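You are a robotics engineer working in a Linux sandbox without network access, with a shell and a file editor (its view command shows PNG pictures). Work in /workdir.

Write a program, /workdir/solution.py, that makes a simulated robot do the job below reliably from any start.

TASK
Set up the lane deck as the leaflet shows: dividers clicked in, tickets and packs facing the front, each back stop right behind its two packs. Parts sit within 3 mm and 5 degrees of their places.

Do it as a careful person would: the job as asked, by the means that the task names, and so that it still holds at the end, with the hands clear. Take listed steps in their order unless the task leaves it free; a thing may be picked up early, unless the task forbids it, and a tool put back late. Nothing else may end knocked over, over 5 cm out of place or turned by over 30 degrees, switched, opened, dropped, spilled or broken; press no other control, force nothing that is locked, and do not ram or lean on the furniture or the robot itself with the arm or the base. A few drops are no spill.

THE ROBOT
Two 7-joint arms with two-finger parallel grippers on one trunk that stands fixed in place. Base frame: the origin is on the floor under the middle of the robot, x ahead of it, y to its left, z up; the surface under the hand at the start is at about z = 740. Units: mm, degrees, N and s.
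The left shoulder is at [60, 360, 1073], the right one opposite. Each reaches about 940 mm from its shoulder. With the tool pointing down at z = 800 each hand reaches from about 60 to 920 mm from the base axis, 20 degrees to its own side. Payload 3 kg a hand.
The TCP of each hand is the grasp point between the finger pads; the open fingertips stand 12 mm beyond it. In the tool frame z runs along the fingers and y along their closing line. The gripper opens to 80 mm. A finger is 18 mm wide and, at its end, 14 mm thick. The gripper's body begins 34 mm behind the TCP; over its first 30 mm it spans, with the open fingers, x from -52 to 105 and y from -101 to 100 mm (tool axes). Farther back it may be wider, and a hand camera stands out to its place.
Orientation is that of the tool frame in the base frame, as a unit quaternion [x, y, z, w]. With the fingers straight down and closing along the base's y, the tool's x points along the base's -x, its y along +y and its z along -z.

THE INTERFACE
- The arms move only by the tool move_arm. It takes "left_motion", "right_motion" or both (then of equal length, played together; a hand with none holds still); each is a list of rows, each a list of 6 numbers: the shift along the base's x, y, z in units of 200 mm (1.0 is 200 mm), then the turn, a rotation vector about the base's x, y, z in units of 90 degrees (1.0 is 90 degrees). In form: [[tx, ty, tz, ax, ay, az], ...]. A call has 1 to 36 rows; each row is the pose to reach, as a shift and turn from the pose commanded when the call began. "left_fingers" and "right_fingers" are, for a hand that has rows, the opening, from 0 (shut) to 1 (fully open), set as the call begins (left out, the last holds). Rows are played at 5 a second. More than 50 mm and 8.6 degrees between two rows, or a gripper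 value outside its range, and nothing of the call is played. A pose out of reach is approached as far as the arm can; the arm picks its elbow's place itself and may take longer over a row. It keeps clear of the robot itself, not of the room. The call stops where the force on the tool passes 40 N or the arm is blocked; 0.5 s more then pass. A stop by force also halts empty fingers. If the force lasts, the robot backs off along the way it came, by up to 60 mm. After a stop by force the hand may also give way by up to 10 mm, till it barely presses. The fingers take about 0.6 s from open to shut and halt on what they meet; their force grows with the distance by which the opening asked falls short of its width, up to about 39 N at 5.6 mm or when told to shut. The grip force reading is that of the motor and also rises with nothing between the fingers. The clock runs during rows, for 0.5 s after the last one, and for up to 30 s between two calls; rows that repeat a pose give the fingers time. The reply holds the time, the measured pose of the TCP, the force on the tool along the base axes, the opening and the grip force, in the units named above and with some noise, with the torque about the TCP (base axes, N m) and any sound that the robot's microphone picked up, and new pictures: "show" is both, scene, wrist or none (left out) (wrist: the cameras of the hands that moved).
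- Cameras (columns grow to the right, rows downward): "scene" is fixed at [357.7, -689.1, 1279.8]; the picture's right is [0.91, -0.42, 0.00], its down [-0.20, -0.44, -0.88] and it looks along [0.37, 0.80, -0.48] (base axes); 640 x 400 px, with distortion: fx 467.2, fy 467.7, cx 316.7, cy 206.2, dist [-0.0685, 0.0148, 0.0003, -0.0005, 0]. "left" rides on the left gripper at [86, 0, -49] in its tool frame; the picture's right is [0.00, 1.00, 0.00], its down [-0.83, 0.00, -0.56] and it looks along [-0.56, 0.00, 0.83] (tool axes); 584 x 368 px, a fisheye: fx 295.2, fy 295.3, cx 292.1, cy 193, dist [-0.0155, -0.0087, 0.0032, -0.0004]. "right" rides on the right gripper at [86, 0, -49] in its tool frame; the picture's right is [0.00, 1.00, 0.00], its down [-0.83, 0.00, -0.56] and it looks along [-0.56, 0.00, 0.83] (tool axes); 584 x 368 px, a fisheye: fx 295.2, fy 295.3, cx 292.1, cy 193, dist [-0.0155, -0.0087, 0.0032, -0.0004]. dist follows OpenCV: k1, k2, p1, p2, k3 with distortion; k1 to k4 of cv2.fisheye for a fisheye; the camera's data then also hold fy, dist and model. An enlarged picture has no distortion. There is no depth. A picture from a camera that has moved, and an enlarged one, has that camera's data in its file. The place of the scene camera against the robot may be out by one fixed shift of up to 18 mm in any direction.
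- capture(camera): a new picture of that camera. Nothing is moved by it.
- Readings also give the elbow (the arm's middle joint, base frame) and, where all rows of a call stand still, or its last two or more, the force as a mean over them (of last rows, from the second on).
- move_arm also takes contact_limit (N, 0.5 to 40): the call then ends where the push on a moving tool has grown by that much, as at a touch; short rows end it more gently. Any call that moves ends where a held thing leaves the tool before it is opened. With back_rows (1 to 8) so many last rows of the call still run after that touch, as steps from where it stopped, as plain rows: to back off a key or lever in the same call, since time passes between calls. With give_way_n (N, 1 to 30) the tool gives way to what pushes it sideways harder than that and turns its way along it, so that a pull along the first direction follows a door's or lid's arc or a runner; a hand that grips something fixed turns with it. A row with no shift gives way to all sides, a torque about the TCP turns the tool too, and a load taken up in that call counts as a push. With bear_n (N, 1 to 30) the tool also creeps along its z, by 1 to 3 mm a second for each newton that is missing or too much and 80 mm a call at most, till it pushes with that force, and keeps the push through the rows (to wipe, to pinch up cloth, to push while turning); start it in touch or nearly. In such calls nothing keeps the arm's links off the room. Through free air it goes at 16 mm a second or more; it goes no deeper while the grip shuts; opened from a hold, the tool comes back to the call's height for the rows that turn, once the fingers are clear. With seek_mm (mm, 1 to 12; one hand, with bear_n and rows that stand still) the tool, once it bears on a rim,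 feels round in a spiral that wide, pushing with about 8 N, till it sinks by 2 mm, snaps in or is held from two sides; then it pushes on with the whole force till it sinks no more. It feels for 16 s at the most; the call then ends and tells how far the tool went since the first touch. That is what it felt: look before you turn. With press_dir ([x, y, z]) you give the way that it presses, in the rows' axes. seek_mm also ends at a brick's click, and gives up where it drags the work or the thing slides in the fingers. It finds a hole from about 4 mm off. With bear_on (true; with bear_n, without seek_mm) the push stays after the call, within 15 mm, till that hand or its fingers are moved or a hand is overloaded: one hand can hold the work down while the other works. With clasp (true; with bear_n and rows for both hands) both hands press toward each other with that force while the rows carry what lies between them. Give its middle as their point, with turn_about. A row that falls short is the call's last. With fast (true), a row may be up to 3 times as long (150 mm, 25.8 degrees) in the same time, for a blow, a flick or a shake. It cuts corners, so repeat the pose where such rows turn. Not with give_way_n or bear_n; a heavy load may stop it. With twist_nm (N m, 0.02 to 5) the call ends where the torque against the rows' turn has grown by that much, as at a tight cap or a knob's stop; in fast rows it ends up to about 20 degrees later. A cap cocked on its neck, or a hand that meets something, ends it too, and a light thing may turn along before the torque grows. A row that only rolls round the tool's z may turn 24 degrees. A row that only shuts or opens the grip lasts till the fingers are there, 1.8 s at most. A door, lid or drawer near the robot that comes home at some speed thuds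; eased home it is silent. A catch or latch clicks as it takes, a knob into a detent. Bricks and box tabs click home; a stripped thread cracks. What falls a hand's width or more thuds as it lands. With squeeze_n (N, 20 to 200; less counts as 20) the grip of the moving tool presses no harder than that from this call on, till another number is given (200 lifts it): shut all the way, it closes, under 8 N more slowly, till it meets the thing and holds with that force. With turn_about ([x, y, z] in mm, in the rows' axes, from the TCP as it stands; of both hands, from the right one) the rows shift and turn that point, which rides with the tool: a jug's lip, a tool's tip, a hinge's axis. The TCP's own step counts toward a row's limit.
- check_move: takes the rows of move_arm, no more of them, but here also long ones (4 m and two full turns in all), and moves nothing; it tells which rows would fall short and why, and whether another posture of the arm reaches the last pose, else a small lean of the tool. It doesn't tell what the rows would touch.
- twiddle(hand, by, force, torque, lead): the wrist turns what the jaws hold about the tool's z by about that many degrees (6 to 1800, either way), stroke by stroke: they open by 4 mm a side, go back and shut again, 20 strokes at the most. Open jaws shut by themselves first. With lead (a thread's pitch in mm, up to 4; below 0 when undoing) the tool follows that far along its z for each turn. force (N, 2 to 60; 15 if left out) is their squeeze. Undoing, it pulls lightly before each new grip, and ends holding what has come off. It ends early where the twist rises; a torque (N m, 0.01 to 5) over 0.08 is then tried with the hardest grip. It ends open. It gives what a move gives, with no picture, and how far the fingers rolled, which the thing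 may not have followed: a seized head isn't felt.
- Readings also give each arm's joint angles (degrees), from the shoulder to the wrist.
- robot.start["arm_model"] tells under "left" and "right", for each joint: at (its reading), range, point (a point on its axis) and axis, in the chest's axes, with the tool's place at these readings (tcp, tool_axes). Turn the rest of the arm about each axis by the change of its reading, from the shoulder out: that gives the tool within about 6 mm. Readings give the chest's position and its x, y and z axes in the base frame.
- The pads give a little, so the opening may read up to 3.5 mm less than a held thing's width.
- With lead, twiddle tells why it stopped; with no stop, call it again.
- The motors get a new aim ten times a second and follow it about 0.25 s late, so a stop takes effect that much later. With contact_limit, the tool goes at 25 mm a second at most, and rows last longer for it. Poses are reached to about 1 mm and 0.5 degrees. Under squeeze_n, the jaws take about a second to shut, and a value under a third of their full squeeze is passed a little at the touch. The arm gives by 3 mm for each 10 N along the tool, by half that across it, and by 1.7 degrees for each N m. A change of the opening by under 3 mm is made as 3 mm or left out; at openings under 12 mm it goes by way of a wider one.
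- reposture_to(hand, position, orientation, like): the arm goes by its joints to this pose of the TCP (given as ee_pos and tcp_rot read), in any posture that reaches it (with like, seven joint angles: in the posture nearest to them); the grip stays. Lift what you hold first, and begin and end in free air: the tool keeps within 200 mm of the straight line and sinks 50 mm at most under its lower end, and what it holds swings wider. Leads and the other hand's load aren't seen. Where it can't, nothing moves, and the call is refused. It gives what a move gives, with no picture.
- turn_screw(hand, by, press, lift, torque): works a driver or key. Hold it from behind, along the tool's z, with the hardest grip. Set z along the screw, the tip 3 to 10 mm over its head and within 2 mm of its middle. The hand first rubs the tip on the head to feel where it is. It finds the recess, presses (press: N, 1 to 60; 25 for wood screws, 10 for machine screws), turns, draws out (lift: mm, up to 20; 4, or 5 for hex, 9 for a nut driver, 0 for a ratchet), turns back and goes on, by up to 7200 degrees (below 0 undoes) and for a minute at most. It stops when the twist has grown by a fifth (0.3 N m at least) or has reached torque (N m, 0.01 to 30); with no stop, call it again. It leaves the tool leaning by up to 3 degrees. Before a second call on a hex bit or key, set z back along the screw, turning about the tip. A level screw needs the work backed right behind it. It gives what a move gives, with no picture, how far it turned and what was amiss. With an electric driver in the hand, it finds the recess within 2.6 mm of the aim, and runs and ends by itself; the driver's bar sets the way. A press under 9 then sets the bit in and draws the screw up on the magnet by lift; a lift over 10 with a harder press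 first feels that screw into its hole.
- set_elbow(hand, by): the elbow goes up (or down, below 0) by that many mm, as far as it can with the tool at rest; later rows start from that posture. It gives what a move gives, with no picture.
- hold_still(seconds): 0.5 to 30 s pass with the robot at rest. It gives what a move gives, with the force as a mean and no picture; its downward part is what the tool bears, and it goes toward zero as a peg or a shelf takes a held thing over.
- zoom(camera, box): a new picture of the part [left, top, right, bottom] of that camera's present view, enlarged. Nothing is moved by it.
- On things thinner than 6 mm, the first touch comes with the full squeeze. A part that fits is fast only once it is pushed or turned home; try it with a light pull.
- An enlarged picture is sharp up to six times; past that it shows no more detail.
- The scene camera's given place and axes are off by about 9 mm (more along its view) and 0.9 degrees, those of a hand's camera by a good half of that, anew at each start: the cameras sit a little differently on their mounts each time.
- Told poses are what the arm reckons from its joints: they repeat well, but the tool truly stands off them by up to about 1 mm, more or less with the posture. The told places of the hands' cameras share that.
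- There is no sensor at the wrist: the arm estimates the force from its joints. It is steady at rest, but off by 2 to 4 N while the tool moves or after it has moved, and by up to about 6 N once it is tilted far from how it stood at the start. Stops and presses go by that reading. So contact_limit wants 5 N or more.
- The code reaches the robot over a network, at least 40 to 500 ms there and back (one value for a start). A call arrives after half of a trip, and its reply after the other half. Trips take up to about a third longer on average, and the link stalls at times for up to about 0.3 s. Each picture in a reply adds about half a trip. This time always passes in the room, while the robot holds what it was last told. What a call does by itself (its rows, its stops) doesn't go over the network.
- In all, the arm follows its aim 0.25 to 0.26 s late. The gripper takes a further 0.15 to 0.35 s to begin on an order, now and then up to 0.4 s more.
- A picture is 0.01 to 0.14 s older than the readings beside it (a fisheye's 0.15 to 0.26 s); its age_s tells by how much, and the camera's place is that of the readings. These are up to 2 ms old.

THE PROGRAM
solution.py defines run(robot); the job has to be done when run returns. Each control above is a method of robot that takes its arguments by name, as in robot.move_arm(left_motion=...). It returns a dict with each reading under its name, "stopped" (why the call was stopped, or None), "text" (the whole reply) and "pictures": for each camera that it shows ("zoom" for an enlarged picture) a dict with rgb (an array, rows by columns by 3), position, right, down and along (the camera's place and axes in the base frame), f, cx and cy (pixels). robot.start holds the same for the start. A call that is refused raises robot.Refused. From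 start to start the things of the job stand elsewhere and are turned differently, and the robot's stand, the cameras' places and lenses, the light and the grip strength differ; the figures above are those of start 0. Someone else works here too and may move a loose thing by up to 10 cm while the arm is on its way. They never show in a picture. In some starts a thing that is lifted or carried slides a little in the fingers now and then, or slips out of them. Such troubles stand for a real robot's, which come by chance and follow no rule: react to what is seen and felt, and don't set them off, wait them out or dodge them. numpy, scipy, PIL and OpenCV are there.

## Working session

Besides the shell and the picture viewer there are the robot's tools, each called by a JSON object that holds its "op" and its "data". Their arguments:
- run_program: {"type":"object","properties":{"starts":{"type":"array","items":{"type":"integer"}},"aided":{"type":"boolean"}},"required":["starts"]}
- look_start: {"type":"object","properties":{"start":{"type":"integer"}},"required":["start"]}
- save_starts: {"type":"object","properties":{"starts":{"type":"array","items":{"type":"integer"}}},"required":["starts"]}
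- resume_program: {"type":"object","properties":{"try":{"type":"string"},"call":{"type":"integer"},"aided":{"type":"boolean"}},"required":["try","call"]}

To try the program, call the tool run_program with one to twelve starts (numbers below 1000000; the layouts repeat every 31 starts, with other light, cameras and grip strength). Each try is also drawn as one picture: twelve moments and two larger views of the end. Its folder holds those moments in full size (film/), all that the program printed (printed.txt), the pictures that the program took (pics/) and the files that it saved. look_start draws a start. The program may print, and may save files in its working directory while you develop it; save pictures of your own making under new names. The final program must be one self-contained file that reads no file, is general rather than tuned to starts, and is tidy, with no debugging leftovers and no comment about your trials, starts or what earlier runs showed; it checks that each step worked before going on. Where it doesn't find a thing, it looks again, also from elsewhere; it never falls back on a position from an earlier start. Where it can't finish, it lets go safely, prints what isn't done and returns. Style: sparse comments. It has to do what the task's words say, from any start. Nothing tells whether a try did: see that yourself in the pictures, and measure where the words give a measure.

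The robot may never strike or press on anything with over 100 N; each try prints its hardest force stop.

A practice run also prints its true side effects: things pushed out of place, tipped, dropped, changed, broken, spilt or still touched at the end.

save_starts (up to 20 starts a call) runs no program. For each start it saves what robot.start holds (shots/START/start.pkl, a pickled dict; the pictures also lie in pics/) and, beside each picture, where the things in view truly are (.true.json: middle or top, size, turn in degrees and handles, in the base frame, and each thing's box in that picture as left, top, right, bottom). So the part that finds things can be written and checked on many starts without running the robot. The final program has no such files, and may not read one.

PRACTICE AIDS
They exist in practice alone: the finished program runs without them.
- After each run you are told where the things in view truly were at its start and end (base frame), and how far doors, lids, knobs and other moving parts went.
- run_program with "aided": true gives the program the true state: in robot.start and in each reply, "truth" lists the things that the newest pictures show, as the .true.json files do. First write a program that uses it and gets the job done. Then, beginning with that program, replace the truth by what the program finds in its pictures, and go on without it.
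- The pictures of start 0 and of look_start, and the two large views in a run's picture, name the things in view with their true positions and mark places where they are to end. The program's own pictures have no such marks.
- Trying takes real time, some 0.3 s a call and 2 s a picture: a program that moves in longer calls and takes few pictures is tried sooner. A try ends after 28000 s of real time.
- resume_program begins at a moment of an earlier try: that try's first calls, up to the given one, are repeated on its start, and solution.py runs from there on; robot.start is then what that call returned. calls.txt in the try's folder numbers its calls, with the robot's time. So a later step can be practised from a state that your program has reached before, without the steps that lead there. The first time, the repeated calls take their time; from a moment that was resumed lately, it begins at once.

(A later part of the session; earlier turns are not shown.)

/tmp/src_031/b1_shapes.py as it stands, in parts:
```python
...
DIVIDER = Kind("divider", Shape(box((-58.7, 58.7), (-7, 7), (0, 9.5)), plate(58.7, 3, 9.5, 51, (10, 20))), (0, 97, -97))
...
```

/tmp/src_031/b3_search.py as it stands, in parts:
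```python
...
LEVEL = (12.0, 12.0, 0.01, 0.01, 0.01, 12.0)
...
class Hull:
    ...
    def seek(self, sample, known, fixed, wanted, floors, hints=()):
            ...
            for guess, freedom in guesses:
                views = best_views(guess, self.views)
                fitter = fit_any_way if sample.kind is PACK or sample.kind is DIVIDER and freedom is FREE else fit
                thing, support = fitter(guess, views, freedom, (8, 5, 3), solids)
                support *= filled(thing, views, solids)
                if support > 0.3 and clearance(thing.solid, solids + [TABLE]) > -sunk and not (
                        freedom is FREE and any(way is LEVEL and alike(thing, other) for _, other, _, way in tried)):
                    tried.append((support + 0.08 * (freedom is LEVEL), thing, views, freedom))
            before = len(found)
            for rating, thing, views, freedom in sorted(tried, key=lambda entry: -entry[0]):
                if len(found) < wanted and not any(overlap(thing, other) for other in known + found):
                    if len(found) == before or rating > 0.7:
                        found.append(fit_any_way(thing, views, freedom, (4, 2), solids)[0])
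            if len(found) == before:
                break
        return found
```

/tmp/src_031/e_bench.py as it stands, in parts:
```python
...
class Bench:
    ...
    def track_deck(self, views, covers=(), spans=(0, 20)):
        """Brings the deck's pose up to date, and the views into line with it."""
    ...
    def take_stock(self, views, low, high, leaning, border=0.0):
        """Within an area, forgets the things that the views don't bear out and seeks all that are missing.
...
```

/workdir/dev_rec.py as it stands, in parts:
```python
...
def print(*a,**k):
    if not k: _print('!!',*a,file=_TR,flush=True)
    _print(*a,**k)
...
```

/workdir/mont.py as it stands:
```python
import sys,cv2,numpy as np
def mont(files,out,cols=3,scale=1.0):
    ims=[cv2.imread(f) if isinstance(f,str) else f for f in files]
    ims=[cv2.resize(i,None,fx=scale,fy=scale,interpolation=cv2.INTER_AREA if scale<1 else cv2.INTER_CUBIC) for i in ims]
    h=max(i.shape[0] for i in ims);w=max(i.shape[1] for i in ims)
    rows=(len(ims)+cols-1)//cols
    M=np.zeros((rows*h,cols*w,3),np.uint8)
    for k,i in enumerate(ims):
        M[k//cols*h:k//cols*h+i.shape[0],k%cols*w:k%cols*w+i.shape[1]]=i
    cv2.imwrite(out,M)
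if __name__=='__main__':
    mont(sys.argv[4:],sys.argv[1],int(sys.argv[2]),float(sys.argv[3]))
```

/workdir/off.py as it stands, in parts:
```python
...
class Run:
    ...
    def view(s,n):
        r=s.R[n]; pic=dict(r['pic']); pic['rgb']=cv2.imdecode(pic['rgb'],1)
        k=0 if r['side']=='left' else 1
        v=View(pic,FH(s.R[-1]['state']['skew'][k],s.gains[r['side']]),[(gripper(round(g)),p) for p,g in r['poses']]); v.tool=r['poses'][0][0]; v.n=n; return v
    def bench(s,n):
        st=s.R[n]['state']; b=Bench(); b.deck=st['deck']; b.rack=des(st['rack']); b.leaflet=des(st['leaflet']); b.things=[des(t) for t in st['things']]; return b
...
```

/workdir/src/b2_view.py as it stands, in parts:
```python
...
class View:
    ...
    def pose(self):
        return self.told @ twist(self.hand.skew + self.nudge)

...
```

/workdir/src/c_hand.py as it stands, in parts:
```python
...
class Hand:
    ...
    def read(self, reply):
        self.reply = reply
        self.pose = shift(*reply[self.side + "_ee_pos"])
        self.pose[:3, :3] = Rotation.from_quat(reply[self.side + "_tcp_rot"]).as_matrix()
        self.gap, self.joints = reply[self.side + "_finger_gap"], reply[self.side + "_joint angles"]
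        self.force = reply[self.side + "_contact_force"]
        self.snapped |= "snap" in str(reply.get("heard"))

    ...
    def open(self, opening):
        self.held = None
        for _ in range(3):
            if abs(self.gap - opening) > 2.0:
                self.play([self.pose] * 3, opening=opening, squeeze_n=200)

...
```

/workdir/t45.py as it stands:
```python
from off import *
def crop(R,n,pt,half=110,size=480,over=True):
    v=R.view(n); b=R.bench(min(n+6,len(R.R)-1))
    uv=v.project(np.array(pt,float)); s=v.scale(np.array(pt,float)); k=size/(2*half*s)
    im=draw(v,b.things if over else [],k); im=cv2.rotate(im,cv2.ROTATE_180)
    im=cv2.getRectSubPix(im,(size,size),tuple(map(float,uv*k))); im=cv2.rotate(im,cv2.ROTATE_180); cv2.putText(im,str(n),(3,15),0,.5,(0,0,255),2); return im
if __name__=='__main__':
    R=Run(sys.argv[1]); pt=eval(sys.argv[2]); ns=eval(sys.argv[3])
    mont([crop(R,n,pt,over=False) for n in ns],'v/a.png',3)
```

View /workdir/v/a.png

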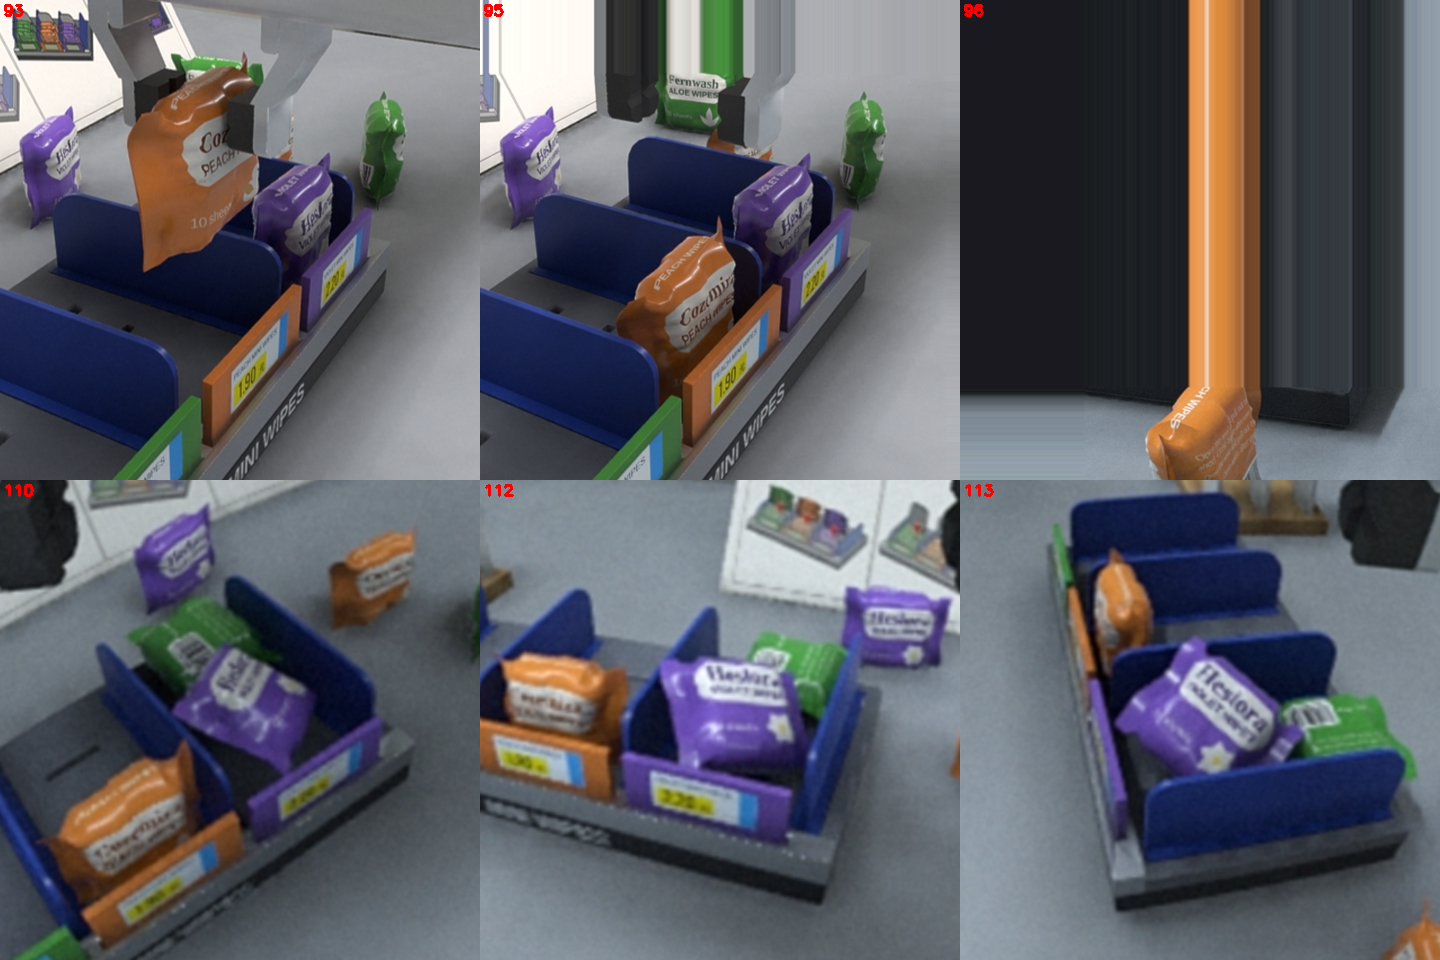

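```bash
cd /workdir && python3 - <<'E'
import glob,re
for f in sorted(glob.glob('runs/0[23]*/trace.txt')):
    L=open(f).read().split('\n')
    for i,l in enumerate(L):
        if 'slipped' in l and 'DROP' not in L[i-1]:
            prev=[x for x in L[:i] if x and not x.startswith(' ')][-1]
            nxt=next((x for x in L[i+1:] if x.startswith(('pick','review','push','press'))),'')
            print(f[5:-10],'|',prev[:28],'|',L[i-1].strip()[:24],'|',L[i+1][:32],'|',nxt[:66])
E
sed -n 28,135p runs/031_start180/trace.txt | grep -v "rack <rack\|confirm.*False\|<back stop\|elbow\|fence\|pack" | cut -c1-170
```

```text
029_start42 | insert left <back stop [  0. | ~ left  thud short 0.5 F | search [656.7 -47.2 908.4] t=151 | pick <back stop [668.9 -26.6 769. ] h-85 u-0.00> <back stop [  0. 
029_start42 | insert left <back stop [ 0.  | ~ left  thud short 1.2 F | search [678.5  43.1 911. ] t=173 | pick <back stop [766.8 176.6 787.7] h-95 u1.00> <back stop [ 0.  0
029_start48 | pick <divider [628.8 202.2 7 | ~ left stopped in row 4  | search [630.  203.4 806. ] t=303 | pick <divider [629.2 203.1 765.5] h3 u1.00> <divider [ 0.  40.  15
029_start48 | insert right <green pack [-4 | ~ right stopped in row 8 | search [557.6 -42.  857.1] t=944 | pick <green pack [ 546.9 -223.1  764.2] h77 u0.06> <green pack [-4
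029_start48 | insert left <back stop [ 0.  | ~ left  thud short 0.6 F | search [777.8 111.4 916.1] t=193 | pick <back stop [808.7 181.9 788.4] h103 u1.00> <back stop [ 0.  0
030_start116 | pick <violet price fence [70 | ~ left stopped in row 6  | search [703.1 166.6 811.2] t=389 | pick <violet price fence [703.4 166.4 766. ] h-81 u1.00> <violet p
030_start125 | insert left <divider [  0.   | ~ left stopped in row 12 | search [623.1 -30.9 822.4] t=185 | press <divider [624.3 -30.  782.5] h-0 u1.00> <divider [  0.  -40.
030_start138 | insert right <violet pack [- | insert right <violet pac | search [628.1 -71.  862.8] t=874 | pick <violet pack [ 422.  -459.5  768. ] h-128 u1.00> <violet pack
030_start140 | pick <divider [641.5 405.  7 | ~ left stopped in row 4  | search [641.1 405.1 805.1] t=177 | pick <divider [682.8 484.1 745. ] h-10 u-0.12> <divider [  0.  -40
031_start168 | insert right <green pack [-4 | ~ right  thud short 0.9  | search [ 577.7 -130.3  882.8] t= | pick <green pack [ 580.  -163.5  768. ] h-103 u1.00> <green pack [
031_start168 | insert left <back stop [ 0.  | ~ left  thud short 1.1 F | search [707.   92.7 911.6] t=174 | pick <back stop [796.7 167.  788.1] h-81 u1.00> <back stop [ 0.  0
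031_start174 | insert left <orange price fe | ~ left  thud short 0.5 F | search [698.6 242.4 868.4] t=568 | pick <green price fence [794.  356.2 766. ] h-87 u1.00> <green pri
031_start177 | insert right <green pack [-4 | ~ right stopped in row 1 | search [ 627.7 -177.6  868.1] t= | pick <green pack [ 615.8 -270.1  768. ] h-55 u1.00> <green pack [-
031_start179 | pick <violet price fence [61 | ~ left stopped in row 5  | search [613.7 237.7 783.6] t=754 | pick <violet price fence [613.8 237.7 742. ] h107 u-0.00> <violet 
031_start180 | insert left <divider [   0.  | ~ left stopped in row 23 | search [674.9 -71.6 859.4] t=131 | pick <divider [579.4 206.8 765.5] h-11 u1.00> <divider [   0.  -12
031_start180 | put_down left <divider [  0. | ~ left stopped in row 7  | search [600.7 316.9 811.1] t=591 | pick <divider [599.9 317.3 765.5] h114 u1.00> <divider [  0.  -40.
031_start181 | insert left <back stop [ 0.  | ~ left  thud short 0.1 F | search [644.7 103.9 908.4] t=152 | pick <back stop [663.6 136.6 769.3] h88 u0.00> <back stop [ 0.  0.
insert left <divider [   0.  -120.    15.5] h0 u1.00> t=124
  ~ left stopped in row 23 (left hand): the held thing left the tool; the comma  short 39.2 F [1.0, 0.4, -0.5] gap 0.0
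!! the divider slipped out of the left hand
search [674.9 -71.6 859.4] t=131
    deck [ 0.4 -0.1  0. ] 0.85 [0.1, 0.6, 0.2, 0.4, 0.1]
  take_stock views[18, 19, 20, 21, 22] [ 484.9 -261.6] [864.9 118.4] t=155
    <divider [583.1 316.7 765.5] h1 u1.00>
    <divider [658.3 267.6 765.5] h-4 u1.00>
    <divider [579.4 206.8 765.5] h-11 u1.00>
    <divider [677.  -48.1 761. ] h180 u-0.12>
pick <divider [579.4 206.8 765.5] h-11 u1.00> <divider [   0.  -120.    15.5] h0 u1.00> t=155
      confirm divider views[23] True [ 0.9 -1.1  0.  -0.  -0.   0.8] 0.81 ERR [ 1.1 -1.4 -0.5] y0.2 tilt0
  grasp left <divider [580.1 205.6 765.5] h-10 u1.00> grip(w3 at[ 0.  0. 41.] in[ 0.  0. -1.])  t=176
      confirm divider views[24] True [-1.6  3.2 -0.   0.  -0.  -0.2] 0.93 ERR [ 0.   2.1 -0.5] y0.0 tilt0
      confirm divider views[24, 23] True [ 0.5 -0.1  0.   0.  -0.  -0.1] 0.58 ERR [ 0.5  1.8 -0.5] y-0.1 tilt0
insert left <divider [   0.  -120.    15.5] h0 u1.00> t=194
  DROP <divider [666.7 -85.8 856.6] h-1 u1.00>
!! the divider slipped out of the left hand
search [ 673.8 -111.3  860.8] t=205
    deck [-0.1  0.   0.1] 0.84 [0.2, 0.3, 0.3, 0.3, 0.3]
  take_stock views[25, 26, 27, 28, 29] [ 483.8 -301.3] [863.8  78.7] t=235
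    <divider [583.1 316.7 765.5] h1 u1.00>
    <divider [658.3 267.6 765.5] h-4 u1.00>
    <divider [677.5 -47.6 761. ] h-180 u-0.12>
    <divider [ 671.6 -136.8  760.1] h-0 u-0.75>
pick <divider [658.3 267.6 765.5] h-4 u1.00> <divider [   0.  -120.    15.5] h0 u1.00> t=235
      confirm divider views[30] True [ 0.1 -0.1  0.  -0.   0.  -0.3] 0.9 ERR [ 0.4 -0.5 -0.5] y-0.1 tilt0
  grasp left <divider [658.4 267.5 765.5] h-4 u1.00> grip(w3 at[ 0.  0. 41.] in[ 0.  0. -1.])  t=256
      confirm divider views[31] True [ 0.4  1.3 -0.  -0.   0.   0.5] 0.97 ERR [ 0.8  0.8 -0.5] y0.4 tilt0
      confirm divider views[31, 30] True [-0.3 -0.3  0.   0.   0.  -0.1] 0.77 ERR [ 0.5  0.5 -0.5] y0.3 tilt0
insert left <divider [   0.  -120.    15.5] h0 u1.00> t=273
      deck [0.2 0.6 0. ] 0.74 [0.3, 0.2]
      inspect views[32, 33] [-0.2 -0.2  0.9 -0.3  0.  -0.1] 0.8 ERR [ 0.6  0.1 -0.5] y-0.1 tilt0
      deck [-0.3  0.4  0. ] 0.83 [0.2, 0.2]
      inspect views[34, 35] [-0.5  0.3  0.1  0.2 -0.2 -0.1] 0.77 ERR [ 0.1 -0.2  0. ] y0.2 tilt0
      deck [ 0.4 -0.2 -0. ] 0.78 [0.2, 0.3]
      inspect views[36, 37] [ 0.3 -0.2 -0.2  0.  -0.   0.1] 0.8 ERR [ 0.7 -0.2 -0.1] y0.3 tilt0
      deck [-0.2  0.2  0. ] 0.81 [0.2, 0.3]
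      inspect views[38, 39] [-0.4  0.1  0.  -0.1 -0.  -0.1] 0.78 ERR [ 0.7 -0.1  0.3] y0.2 tilt0
  ~ left stopped in row 9 (left hand): the force on the tool changed by as much  short 3.4 F [1.2, -0.2, 0.5] gap 3.0
  ~ left  snap short 2.4 F [-8.7, 8.0, 15.5] gap 3.0
  click True
    deck [ 0.  -0.1 -0. ] 0.88 [0.3, 0.3]
    confirm divider views[40, 41] True [ 0.5  1.2  0.8  1.2 -1.  -0.2] 0.79 ERR [0.3 0.7 0.8] y-0.4 tilt0
  CHECK divider 0.0 0.0 0.0 0.0 seated
pick <divider [583.1 316.7 765.5] h1 u1.00> <divider [  0.  -40.   15.5] h0 u1.00> t=310
      confirm divider views[42] True [ 1.8 -0.9  0.  -0.  -0.   0.4] 0.83 ERR [ 1.9 -1.2 -0.5] y0.1 tilt0
  grasp left <divider [584.9 315.8 765.5] h1 u1.00> grip(w3 at[ 0.  0. 41.] in[ 0.  0. -1.])  t=316
      confirm divider views[43] True [-1.2  1.6 -0.  -0.   0.  -0.3] 0.97 ERR [ 0.7  0.4 -0.5] y-0.2 tilt0
      confirm divider views[43, 42] True [ 0.5 -0.3  0.   0.   0.   0.2] 0.72 ERR [ 1.2  0.1 -0.5] y-0.0 tilt0
put_down left <divider [  0.  -40.   15.5] h0 u1.00> t=331
  ~ left stopped in row 12 (left hand): the force on the tool changed by as muc  short 4.0 F [1.3, -1.1, 0.7] gap 3.0
pick <divider [600.  320.  765.5] h-45 u1.00> <divider [  0.  -40.   15.5] h0 u1.00> t=343
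      confirm divider views[44] True [-0.1 -2.1  0.  -0.  -0.  -0.1] 0.75 ERR [ 0.5 -1.4 -0.5] y-0.1 tilt0
  grasp left <divider [598.5 318.6 765.5] h-45 u1.00> grip(w3 at[-2.8  0.  41.4] in[-0.3  0.  -1. ])  t=349
      confirm divider views[45] True [-1.8  1.5 -0.  -0.   0.  -0.2] 0.96 ERR [ 0.3  1.  -0.5] y-0.3 tilt0
      confirm divider views[45, 44] True [ 0.9 -0.2  0.   0.   0.   0.2] 0.7 ERR [ 0.8  0.2 -0.5] y-0.1 tilt0
put_down left <divider [  0.  -40.   15.5] h0 u1.00> t=364
  ~ left stopped in row 12 (left hand): the force on the tool changed by as muc  short 3.7 F [1.4, -0.3, -0.4] gap 3.0
pick <divider [600.  320.  765.5] h-90 u1.00> <divider [  0.  -40.   15.5] h0 u1.00> t=376
      confirm divider views[46] True [ 0.4 -1.6  0.  -0.  -0.  -0.3] 0.86 ERR [-1.6 -0.4 -0.5] y-0.3 tilt0
  grasp left <divider [598.4 319.6 765.5] h-90 u1.00> grip(w3 at[ 0.  0. 41.] in[ 0.  0. -1.])  t=381
      confirm divider views[47] True [-1.8  2.9 -0.   0.  -0.  -0.1] 0.95 ERR [ 1.3  1.4 -0.5] y-0.3 tilt0
      confirm divider views[47, 46] True [ 0.6 -0.3  0.   0.  -0.  -0.3] 0.58 ERR [ 1.   0.7 -0.5] y-0.6 tilt0
put_down left <divider [  0.  -40.   15.5] h0 u1.00> t=404
  ~ left stopped in row 13 (left hand): the force on the tool changed by as muc  short 3.4 F [0.7, -1.4, 0.3] gap 3.0
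pick <divider [600.  320.  765.5] h135 u1.00> <divider [  0.  -40.   15.5] h0 u1.00> t=418
      confirm divider views[48] True [-0.4  1.3  0.   0.   0.   0.4] 0.77 ERR [ 0.4 -1.2 -0.5] y0.4 tilt0
  grasp left <divider [599.4 318.8 765.5] h135 u1.00> grip(w3 at[ 2.8  0.  41.4] in[ 0.3  0.  -1. ])  t=423
```

```bash
cd /workdir && python3 t45.py 031_start180 "(675,-80,770)" "[18,19,21,25,27,29]"; python3 - <<'E'
from off import *
R=Run('031_start180'); print(R.bench(30).deck)
for t in R.R[27]['truth']:
    if 'divider' in t['name'] or 'deck' in t['name']: print({k:t[k] for k in ('name','centre','yaw','tilt')})
E
```

```text
[[  1.    -0.     0.   673.78]
 [  0.     1.     0.     9.14]
 [  0.     0.     1.   767.15]
 [  0.     0.     0.     1.  ]]
{'name': 'lane divider', 'centre': [671.0, -136.0, 760.0], 'yaw': 90.0, 'tilt': 138}
{'name': 'lane divider', 'centre': [658.0, 268.0, 766.0], 'yaw': -94.0, 'tilt': 0}
{'name': 'lane divider', 'centre': [583.0, 317.0, 766.0], 'yaw': -89.0, 'tilt': 0}
{'name': 'lane divider', 'centre': [675.0, -51.0, 770.0], 'yaw': -11.0, 'tilt': 90}
```

View /workdir/v/a.png

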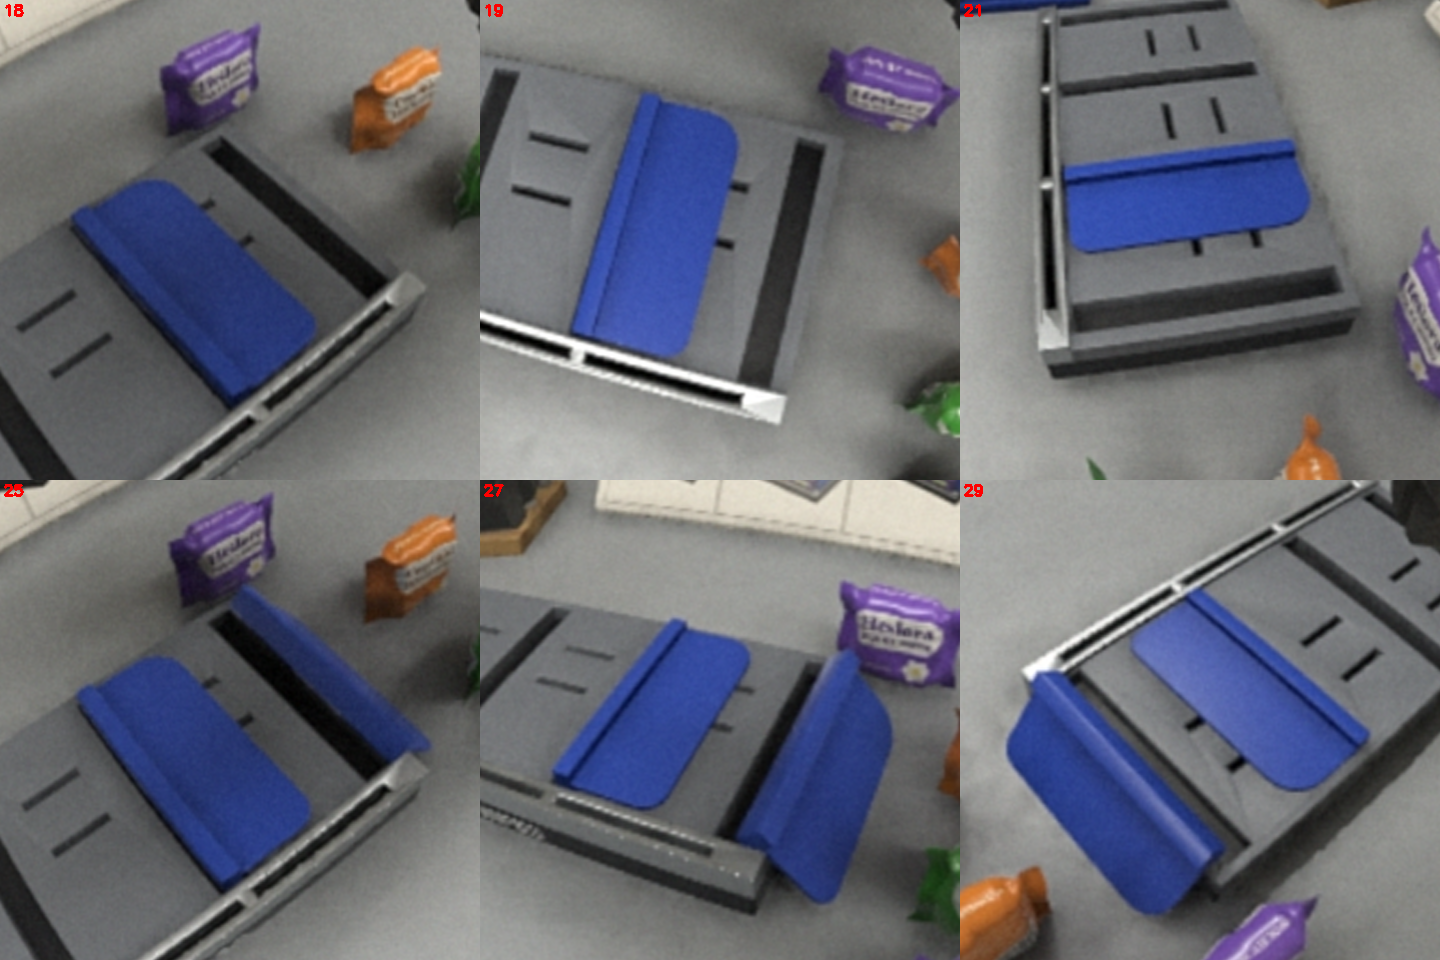

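```bash
cd /workdir && cat t32.py; cat > t47.py <<'E'
from off import *
import off
R=Run('031_start180'); ns=[18,19,20,21,22]; vs=[R.view(n) for n in ns]; b=R.bench(18)
b.track_deck(vs,spans=(0,20,120))
src=open('src/b3_search.py').read()
src=src.replace("            before = len(found)\n","            before = len(found)\n            for r,t,_,f in sorted(tried,key=lambda e:-e[0])[:10]: print(round(r,2),t,t.middle,t.pose[2,:3],f is LEVEL)\n")
exec(src,off.__dict__)
p=np.array([674.9,-71.6]); b.take_stock(vs,p-190,p+190,True,32.0)
for t in b.things:
    if t.kind is DIVIDER: print(t,t.middle,t.pose[2,:3])
E
python3 t47.py
```

```text
# replays recorded searches offline: name -> first search after each drop
from off import *
import re
def searches(name):
    r=Run(name); L=open((glob.glob(f'/workdir/runs/{name}*/trace.txt')+glob.glob(f'/workdir/runs/{name}*/printed.txt'))[0]).read().split('\n'); out=[]; fresh=False
    for l in L:
        if 'slipped' in l: fresh=True; what=l
        m=re.match(r'\s*take_stock views\[(.*?)\] \[(.*?)\] \[(.*?)\]',l)
        if m and fresh:
            fresh=False; out.append((what,[int(x) for x in m[1].split(',')],np.array(m[2].split(),float),np.array(m[3].split(),float)))
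    return r,out
def replay(r,ns,low,high):
    b=r.bench(ns[-1]); V=[r.view(n) for n in ns]
    if np.linalg.norm((low+high)/2-b.deck[:2,3])<150: b.track_deck(V,spans=(0,20,120))
    old={id(t):(t,t.place) for t in b.things}; t0=time.time()
    b.take_stock(V,low,high,True,32.0)
    T={}
    for n in ns:
        for t in r.R[n]['truth'] or []: T[(t['name'],tuple(t['centre']))]=t
    return b,V,[t for t in b.things if id(t) not in old or old[id(t)][1] is not t.place],list(T.values()),time.time()-t0
NAMES={'green':'aloe','orange':'peach','violet':'violet'}
def terr(t,T):
    c=[x for x in T if t.kind.name.split()[-1] in x['name'] and NAMES.get(t.colour,'') in x['name']]
    if not c: return 'no truth'
    x=min(c,key=lambda x:np.linalg.norm(x['centre']-t.middle)); tilt=np.degrees(np.arccos(t.pose[2,2]))
    return f"d{np.round(t.middle-x['centre'],1)} z{x['centre'][2]:.0f} tilt{tilt:.0f}/{x['tilt']}"
if __name__=='__main__':
    for name in sys.argv[1:]:
        name,*only=name.split(':')
        r,S=searches(name)
        for k,(what,ns,low,high) in enumerate(S):
            if only and str(k) not in only: continue
            b,V,new,T,dt=replay(r,ns,low,high)
            print(name,k,ns[0],'|',' ; '.join(f"{t} {terr(t,T)} s{fit(t,best_views(t,V),(.01,)*6,(2,),b.screens(t))[1]:.2f}" for t in new),'MISSING' if any(map(b.missing,SORTS)) else '',[str(s) for s in SORTS if b.missing(s)] or '',f'{dt:.0f}s',flush=True)
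0.86 divider [676.9  -48.07 761.  ] [ 0.    0.99 -0.12] True
0.76 divider [675.4  -51.89 769.08] [0.   1.   0.01] False
0.75 divider [675.43 -51.91 769.11] [0.   1.   0.01] False
0.75 divider [675.45 -51.91 769.1 ] [0.   1.   0.01] False
0.75 divider [675.44 -51.91 769.1 ] [0.   1.   0.01] False
0.74 divider [673.25 -50.04 764.09] [ 0.01  0.97 -0.25] False
0.67 divider [674.4  -51.35 768.64] [-0.02 -1.    0.02] False
0.65 divider [667.8  -52.67 761.  ] [-0.    0.99 -0.12] True
0.58 divider [671.88 -44.14 785.57] [0.01 0.62 0.79] False
0.57 divider [674.48 -52.36 772.14] [-0.    0.99 -0.12] True
divider [583.1  316.71 765.5 ] [ 0. -0.  1.]
divider [658.3  267.59 765.5 ] [-0. -0.  1.]
divider [579.4  206.82 765.5 ] [ 0. -0.  1.]
divider [677.04 -48.09 761.  ] [-0.   -0.99 -0.12]
```

```bash
cd /workdir && sed -n 404,460p runs/031_start179/trace.txt | grep -v "rack <rack\|confirm.*False\|<back stop\|elbow" | cut -c1-170;  python3 - <<'E'
from off import *
R=Run('031_start179')
for n,r in enumerate(R.R):
    if 165<n<190: print(n,r['tag'],end='; ')
E
```

```text
      confirm green pack views[171, 170] True [ 1.   0.2 -0.  -0.  -0.   0.5] 0.84 ERR [ 0.3 -0.4  0. ] y-0.6 tilt0
insert right <green pack [-18.  80.  28.] h-90 u1.00> t=1522
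  DROP <green pack [629.8  66.7 886.6] h-90 u1.00>
!! the green pack slipped out of the right hand
search [629.8  89.3 863.9] t=1537
    deck [-0.7 -0.6 -0.1] 0.8 [0.2, 0.5, 0.2, 0.3, 0.4]
  take_stock views[172, 173, 174, 175, 176] [ 439.8 -100.7] [819.8 279.3] t=1564
    <green pack [609.   91.9 791.1] h178 u0.01>
pick <green pack [609.   91.9 791.1] h178 u0.01> <green pack [-18.  80.  28.] h-90 u1.00> t=1564
      confirm green pack views[177] True [-1.   0.8  0.2  0.5  0.6  0. ] 0.92 ERR [1.9 0.1 1.1] y0.2 tilt90
  ~ right stopped in row 20 (right hand): the force on the tool changed by as mu  short 9.2 F [-0.6, 1.1, 0.0] gap 0.0
!! the green pack first had to be drawn clear
search [653.2  67.1 791.1] t=1608
    deck [0.4 0.2 0.1] 0.84 [0.3, 0.5, 0.1, 0.2, 0.2]
  take_stock views[178, 179, 180, 181, 182] [ 463.2 -122.9] [843.2 257.1] t=1631
    <green pack [614.6  83.7 779.4] h-89 u0.00>
pick <green pack [614.6  83.7 779.4] h-89 u0.00> <green pack [-18.  80.  28.] h-90 u1.00> t=1631
      confirm green pack views[183] True [10.3 -0.  -2.1 -0.  -0.6 -0. ] 0.81 ERR [  3.8 -19.3  -8.6] y-89.9 tilt90
  ~ left stopped in row 21 (left hand): the force on the tool changed by as muc  short 6.7 F [-0.5, 1.1, 0.8] gap 0.0
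  ~ left   short 7.5 F [-8.0, -14.7, 7.9] gap 0.0
  ~ left   short 6.9 F [1.5, -0.2, 1.3] gap 0.0
!! the green pack first had to be drawn clear
search [679.  182.2 779.4] t=1686
  take_stock views[184, 185, 186, 187, 188] [489.   -7.8] [869.  372.2] t=1702
    <green price fence [673.9 160.2 785.6] h125 u0.65>
    <orange pack [612.2  82.3 795.9] h158 u-1.00>
    <green pack [606.3 153.9 795.9] h-92 u1.00>
  survey t=1702
!! the deck does not show where it was
search [624.5   8.8 767.9] t=1758
166 check; 167 check; 168 push/check; 169 push/check; 170 pick/examine; 171 pick/grasp; 172 search; 173 search; 174 search; 175 search; 176 search; 177 pick/examine; 178 search; 179 search; 180 search; 181 search; 182 search; 183 pick/examine; 184 search; 185 search; 186 search; 187 search; 188 search; 189 search/survey; 
```

```bash
cd /workdir && python3 t45.py 031_start179 "(620,90,790)" "[172,173,175,178,179,181,184,185,187]"
```

```text
(no output)
```

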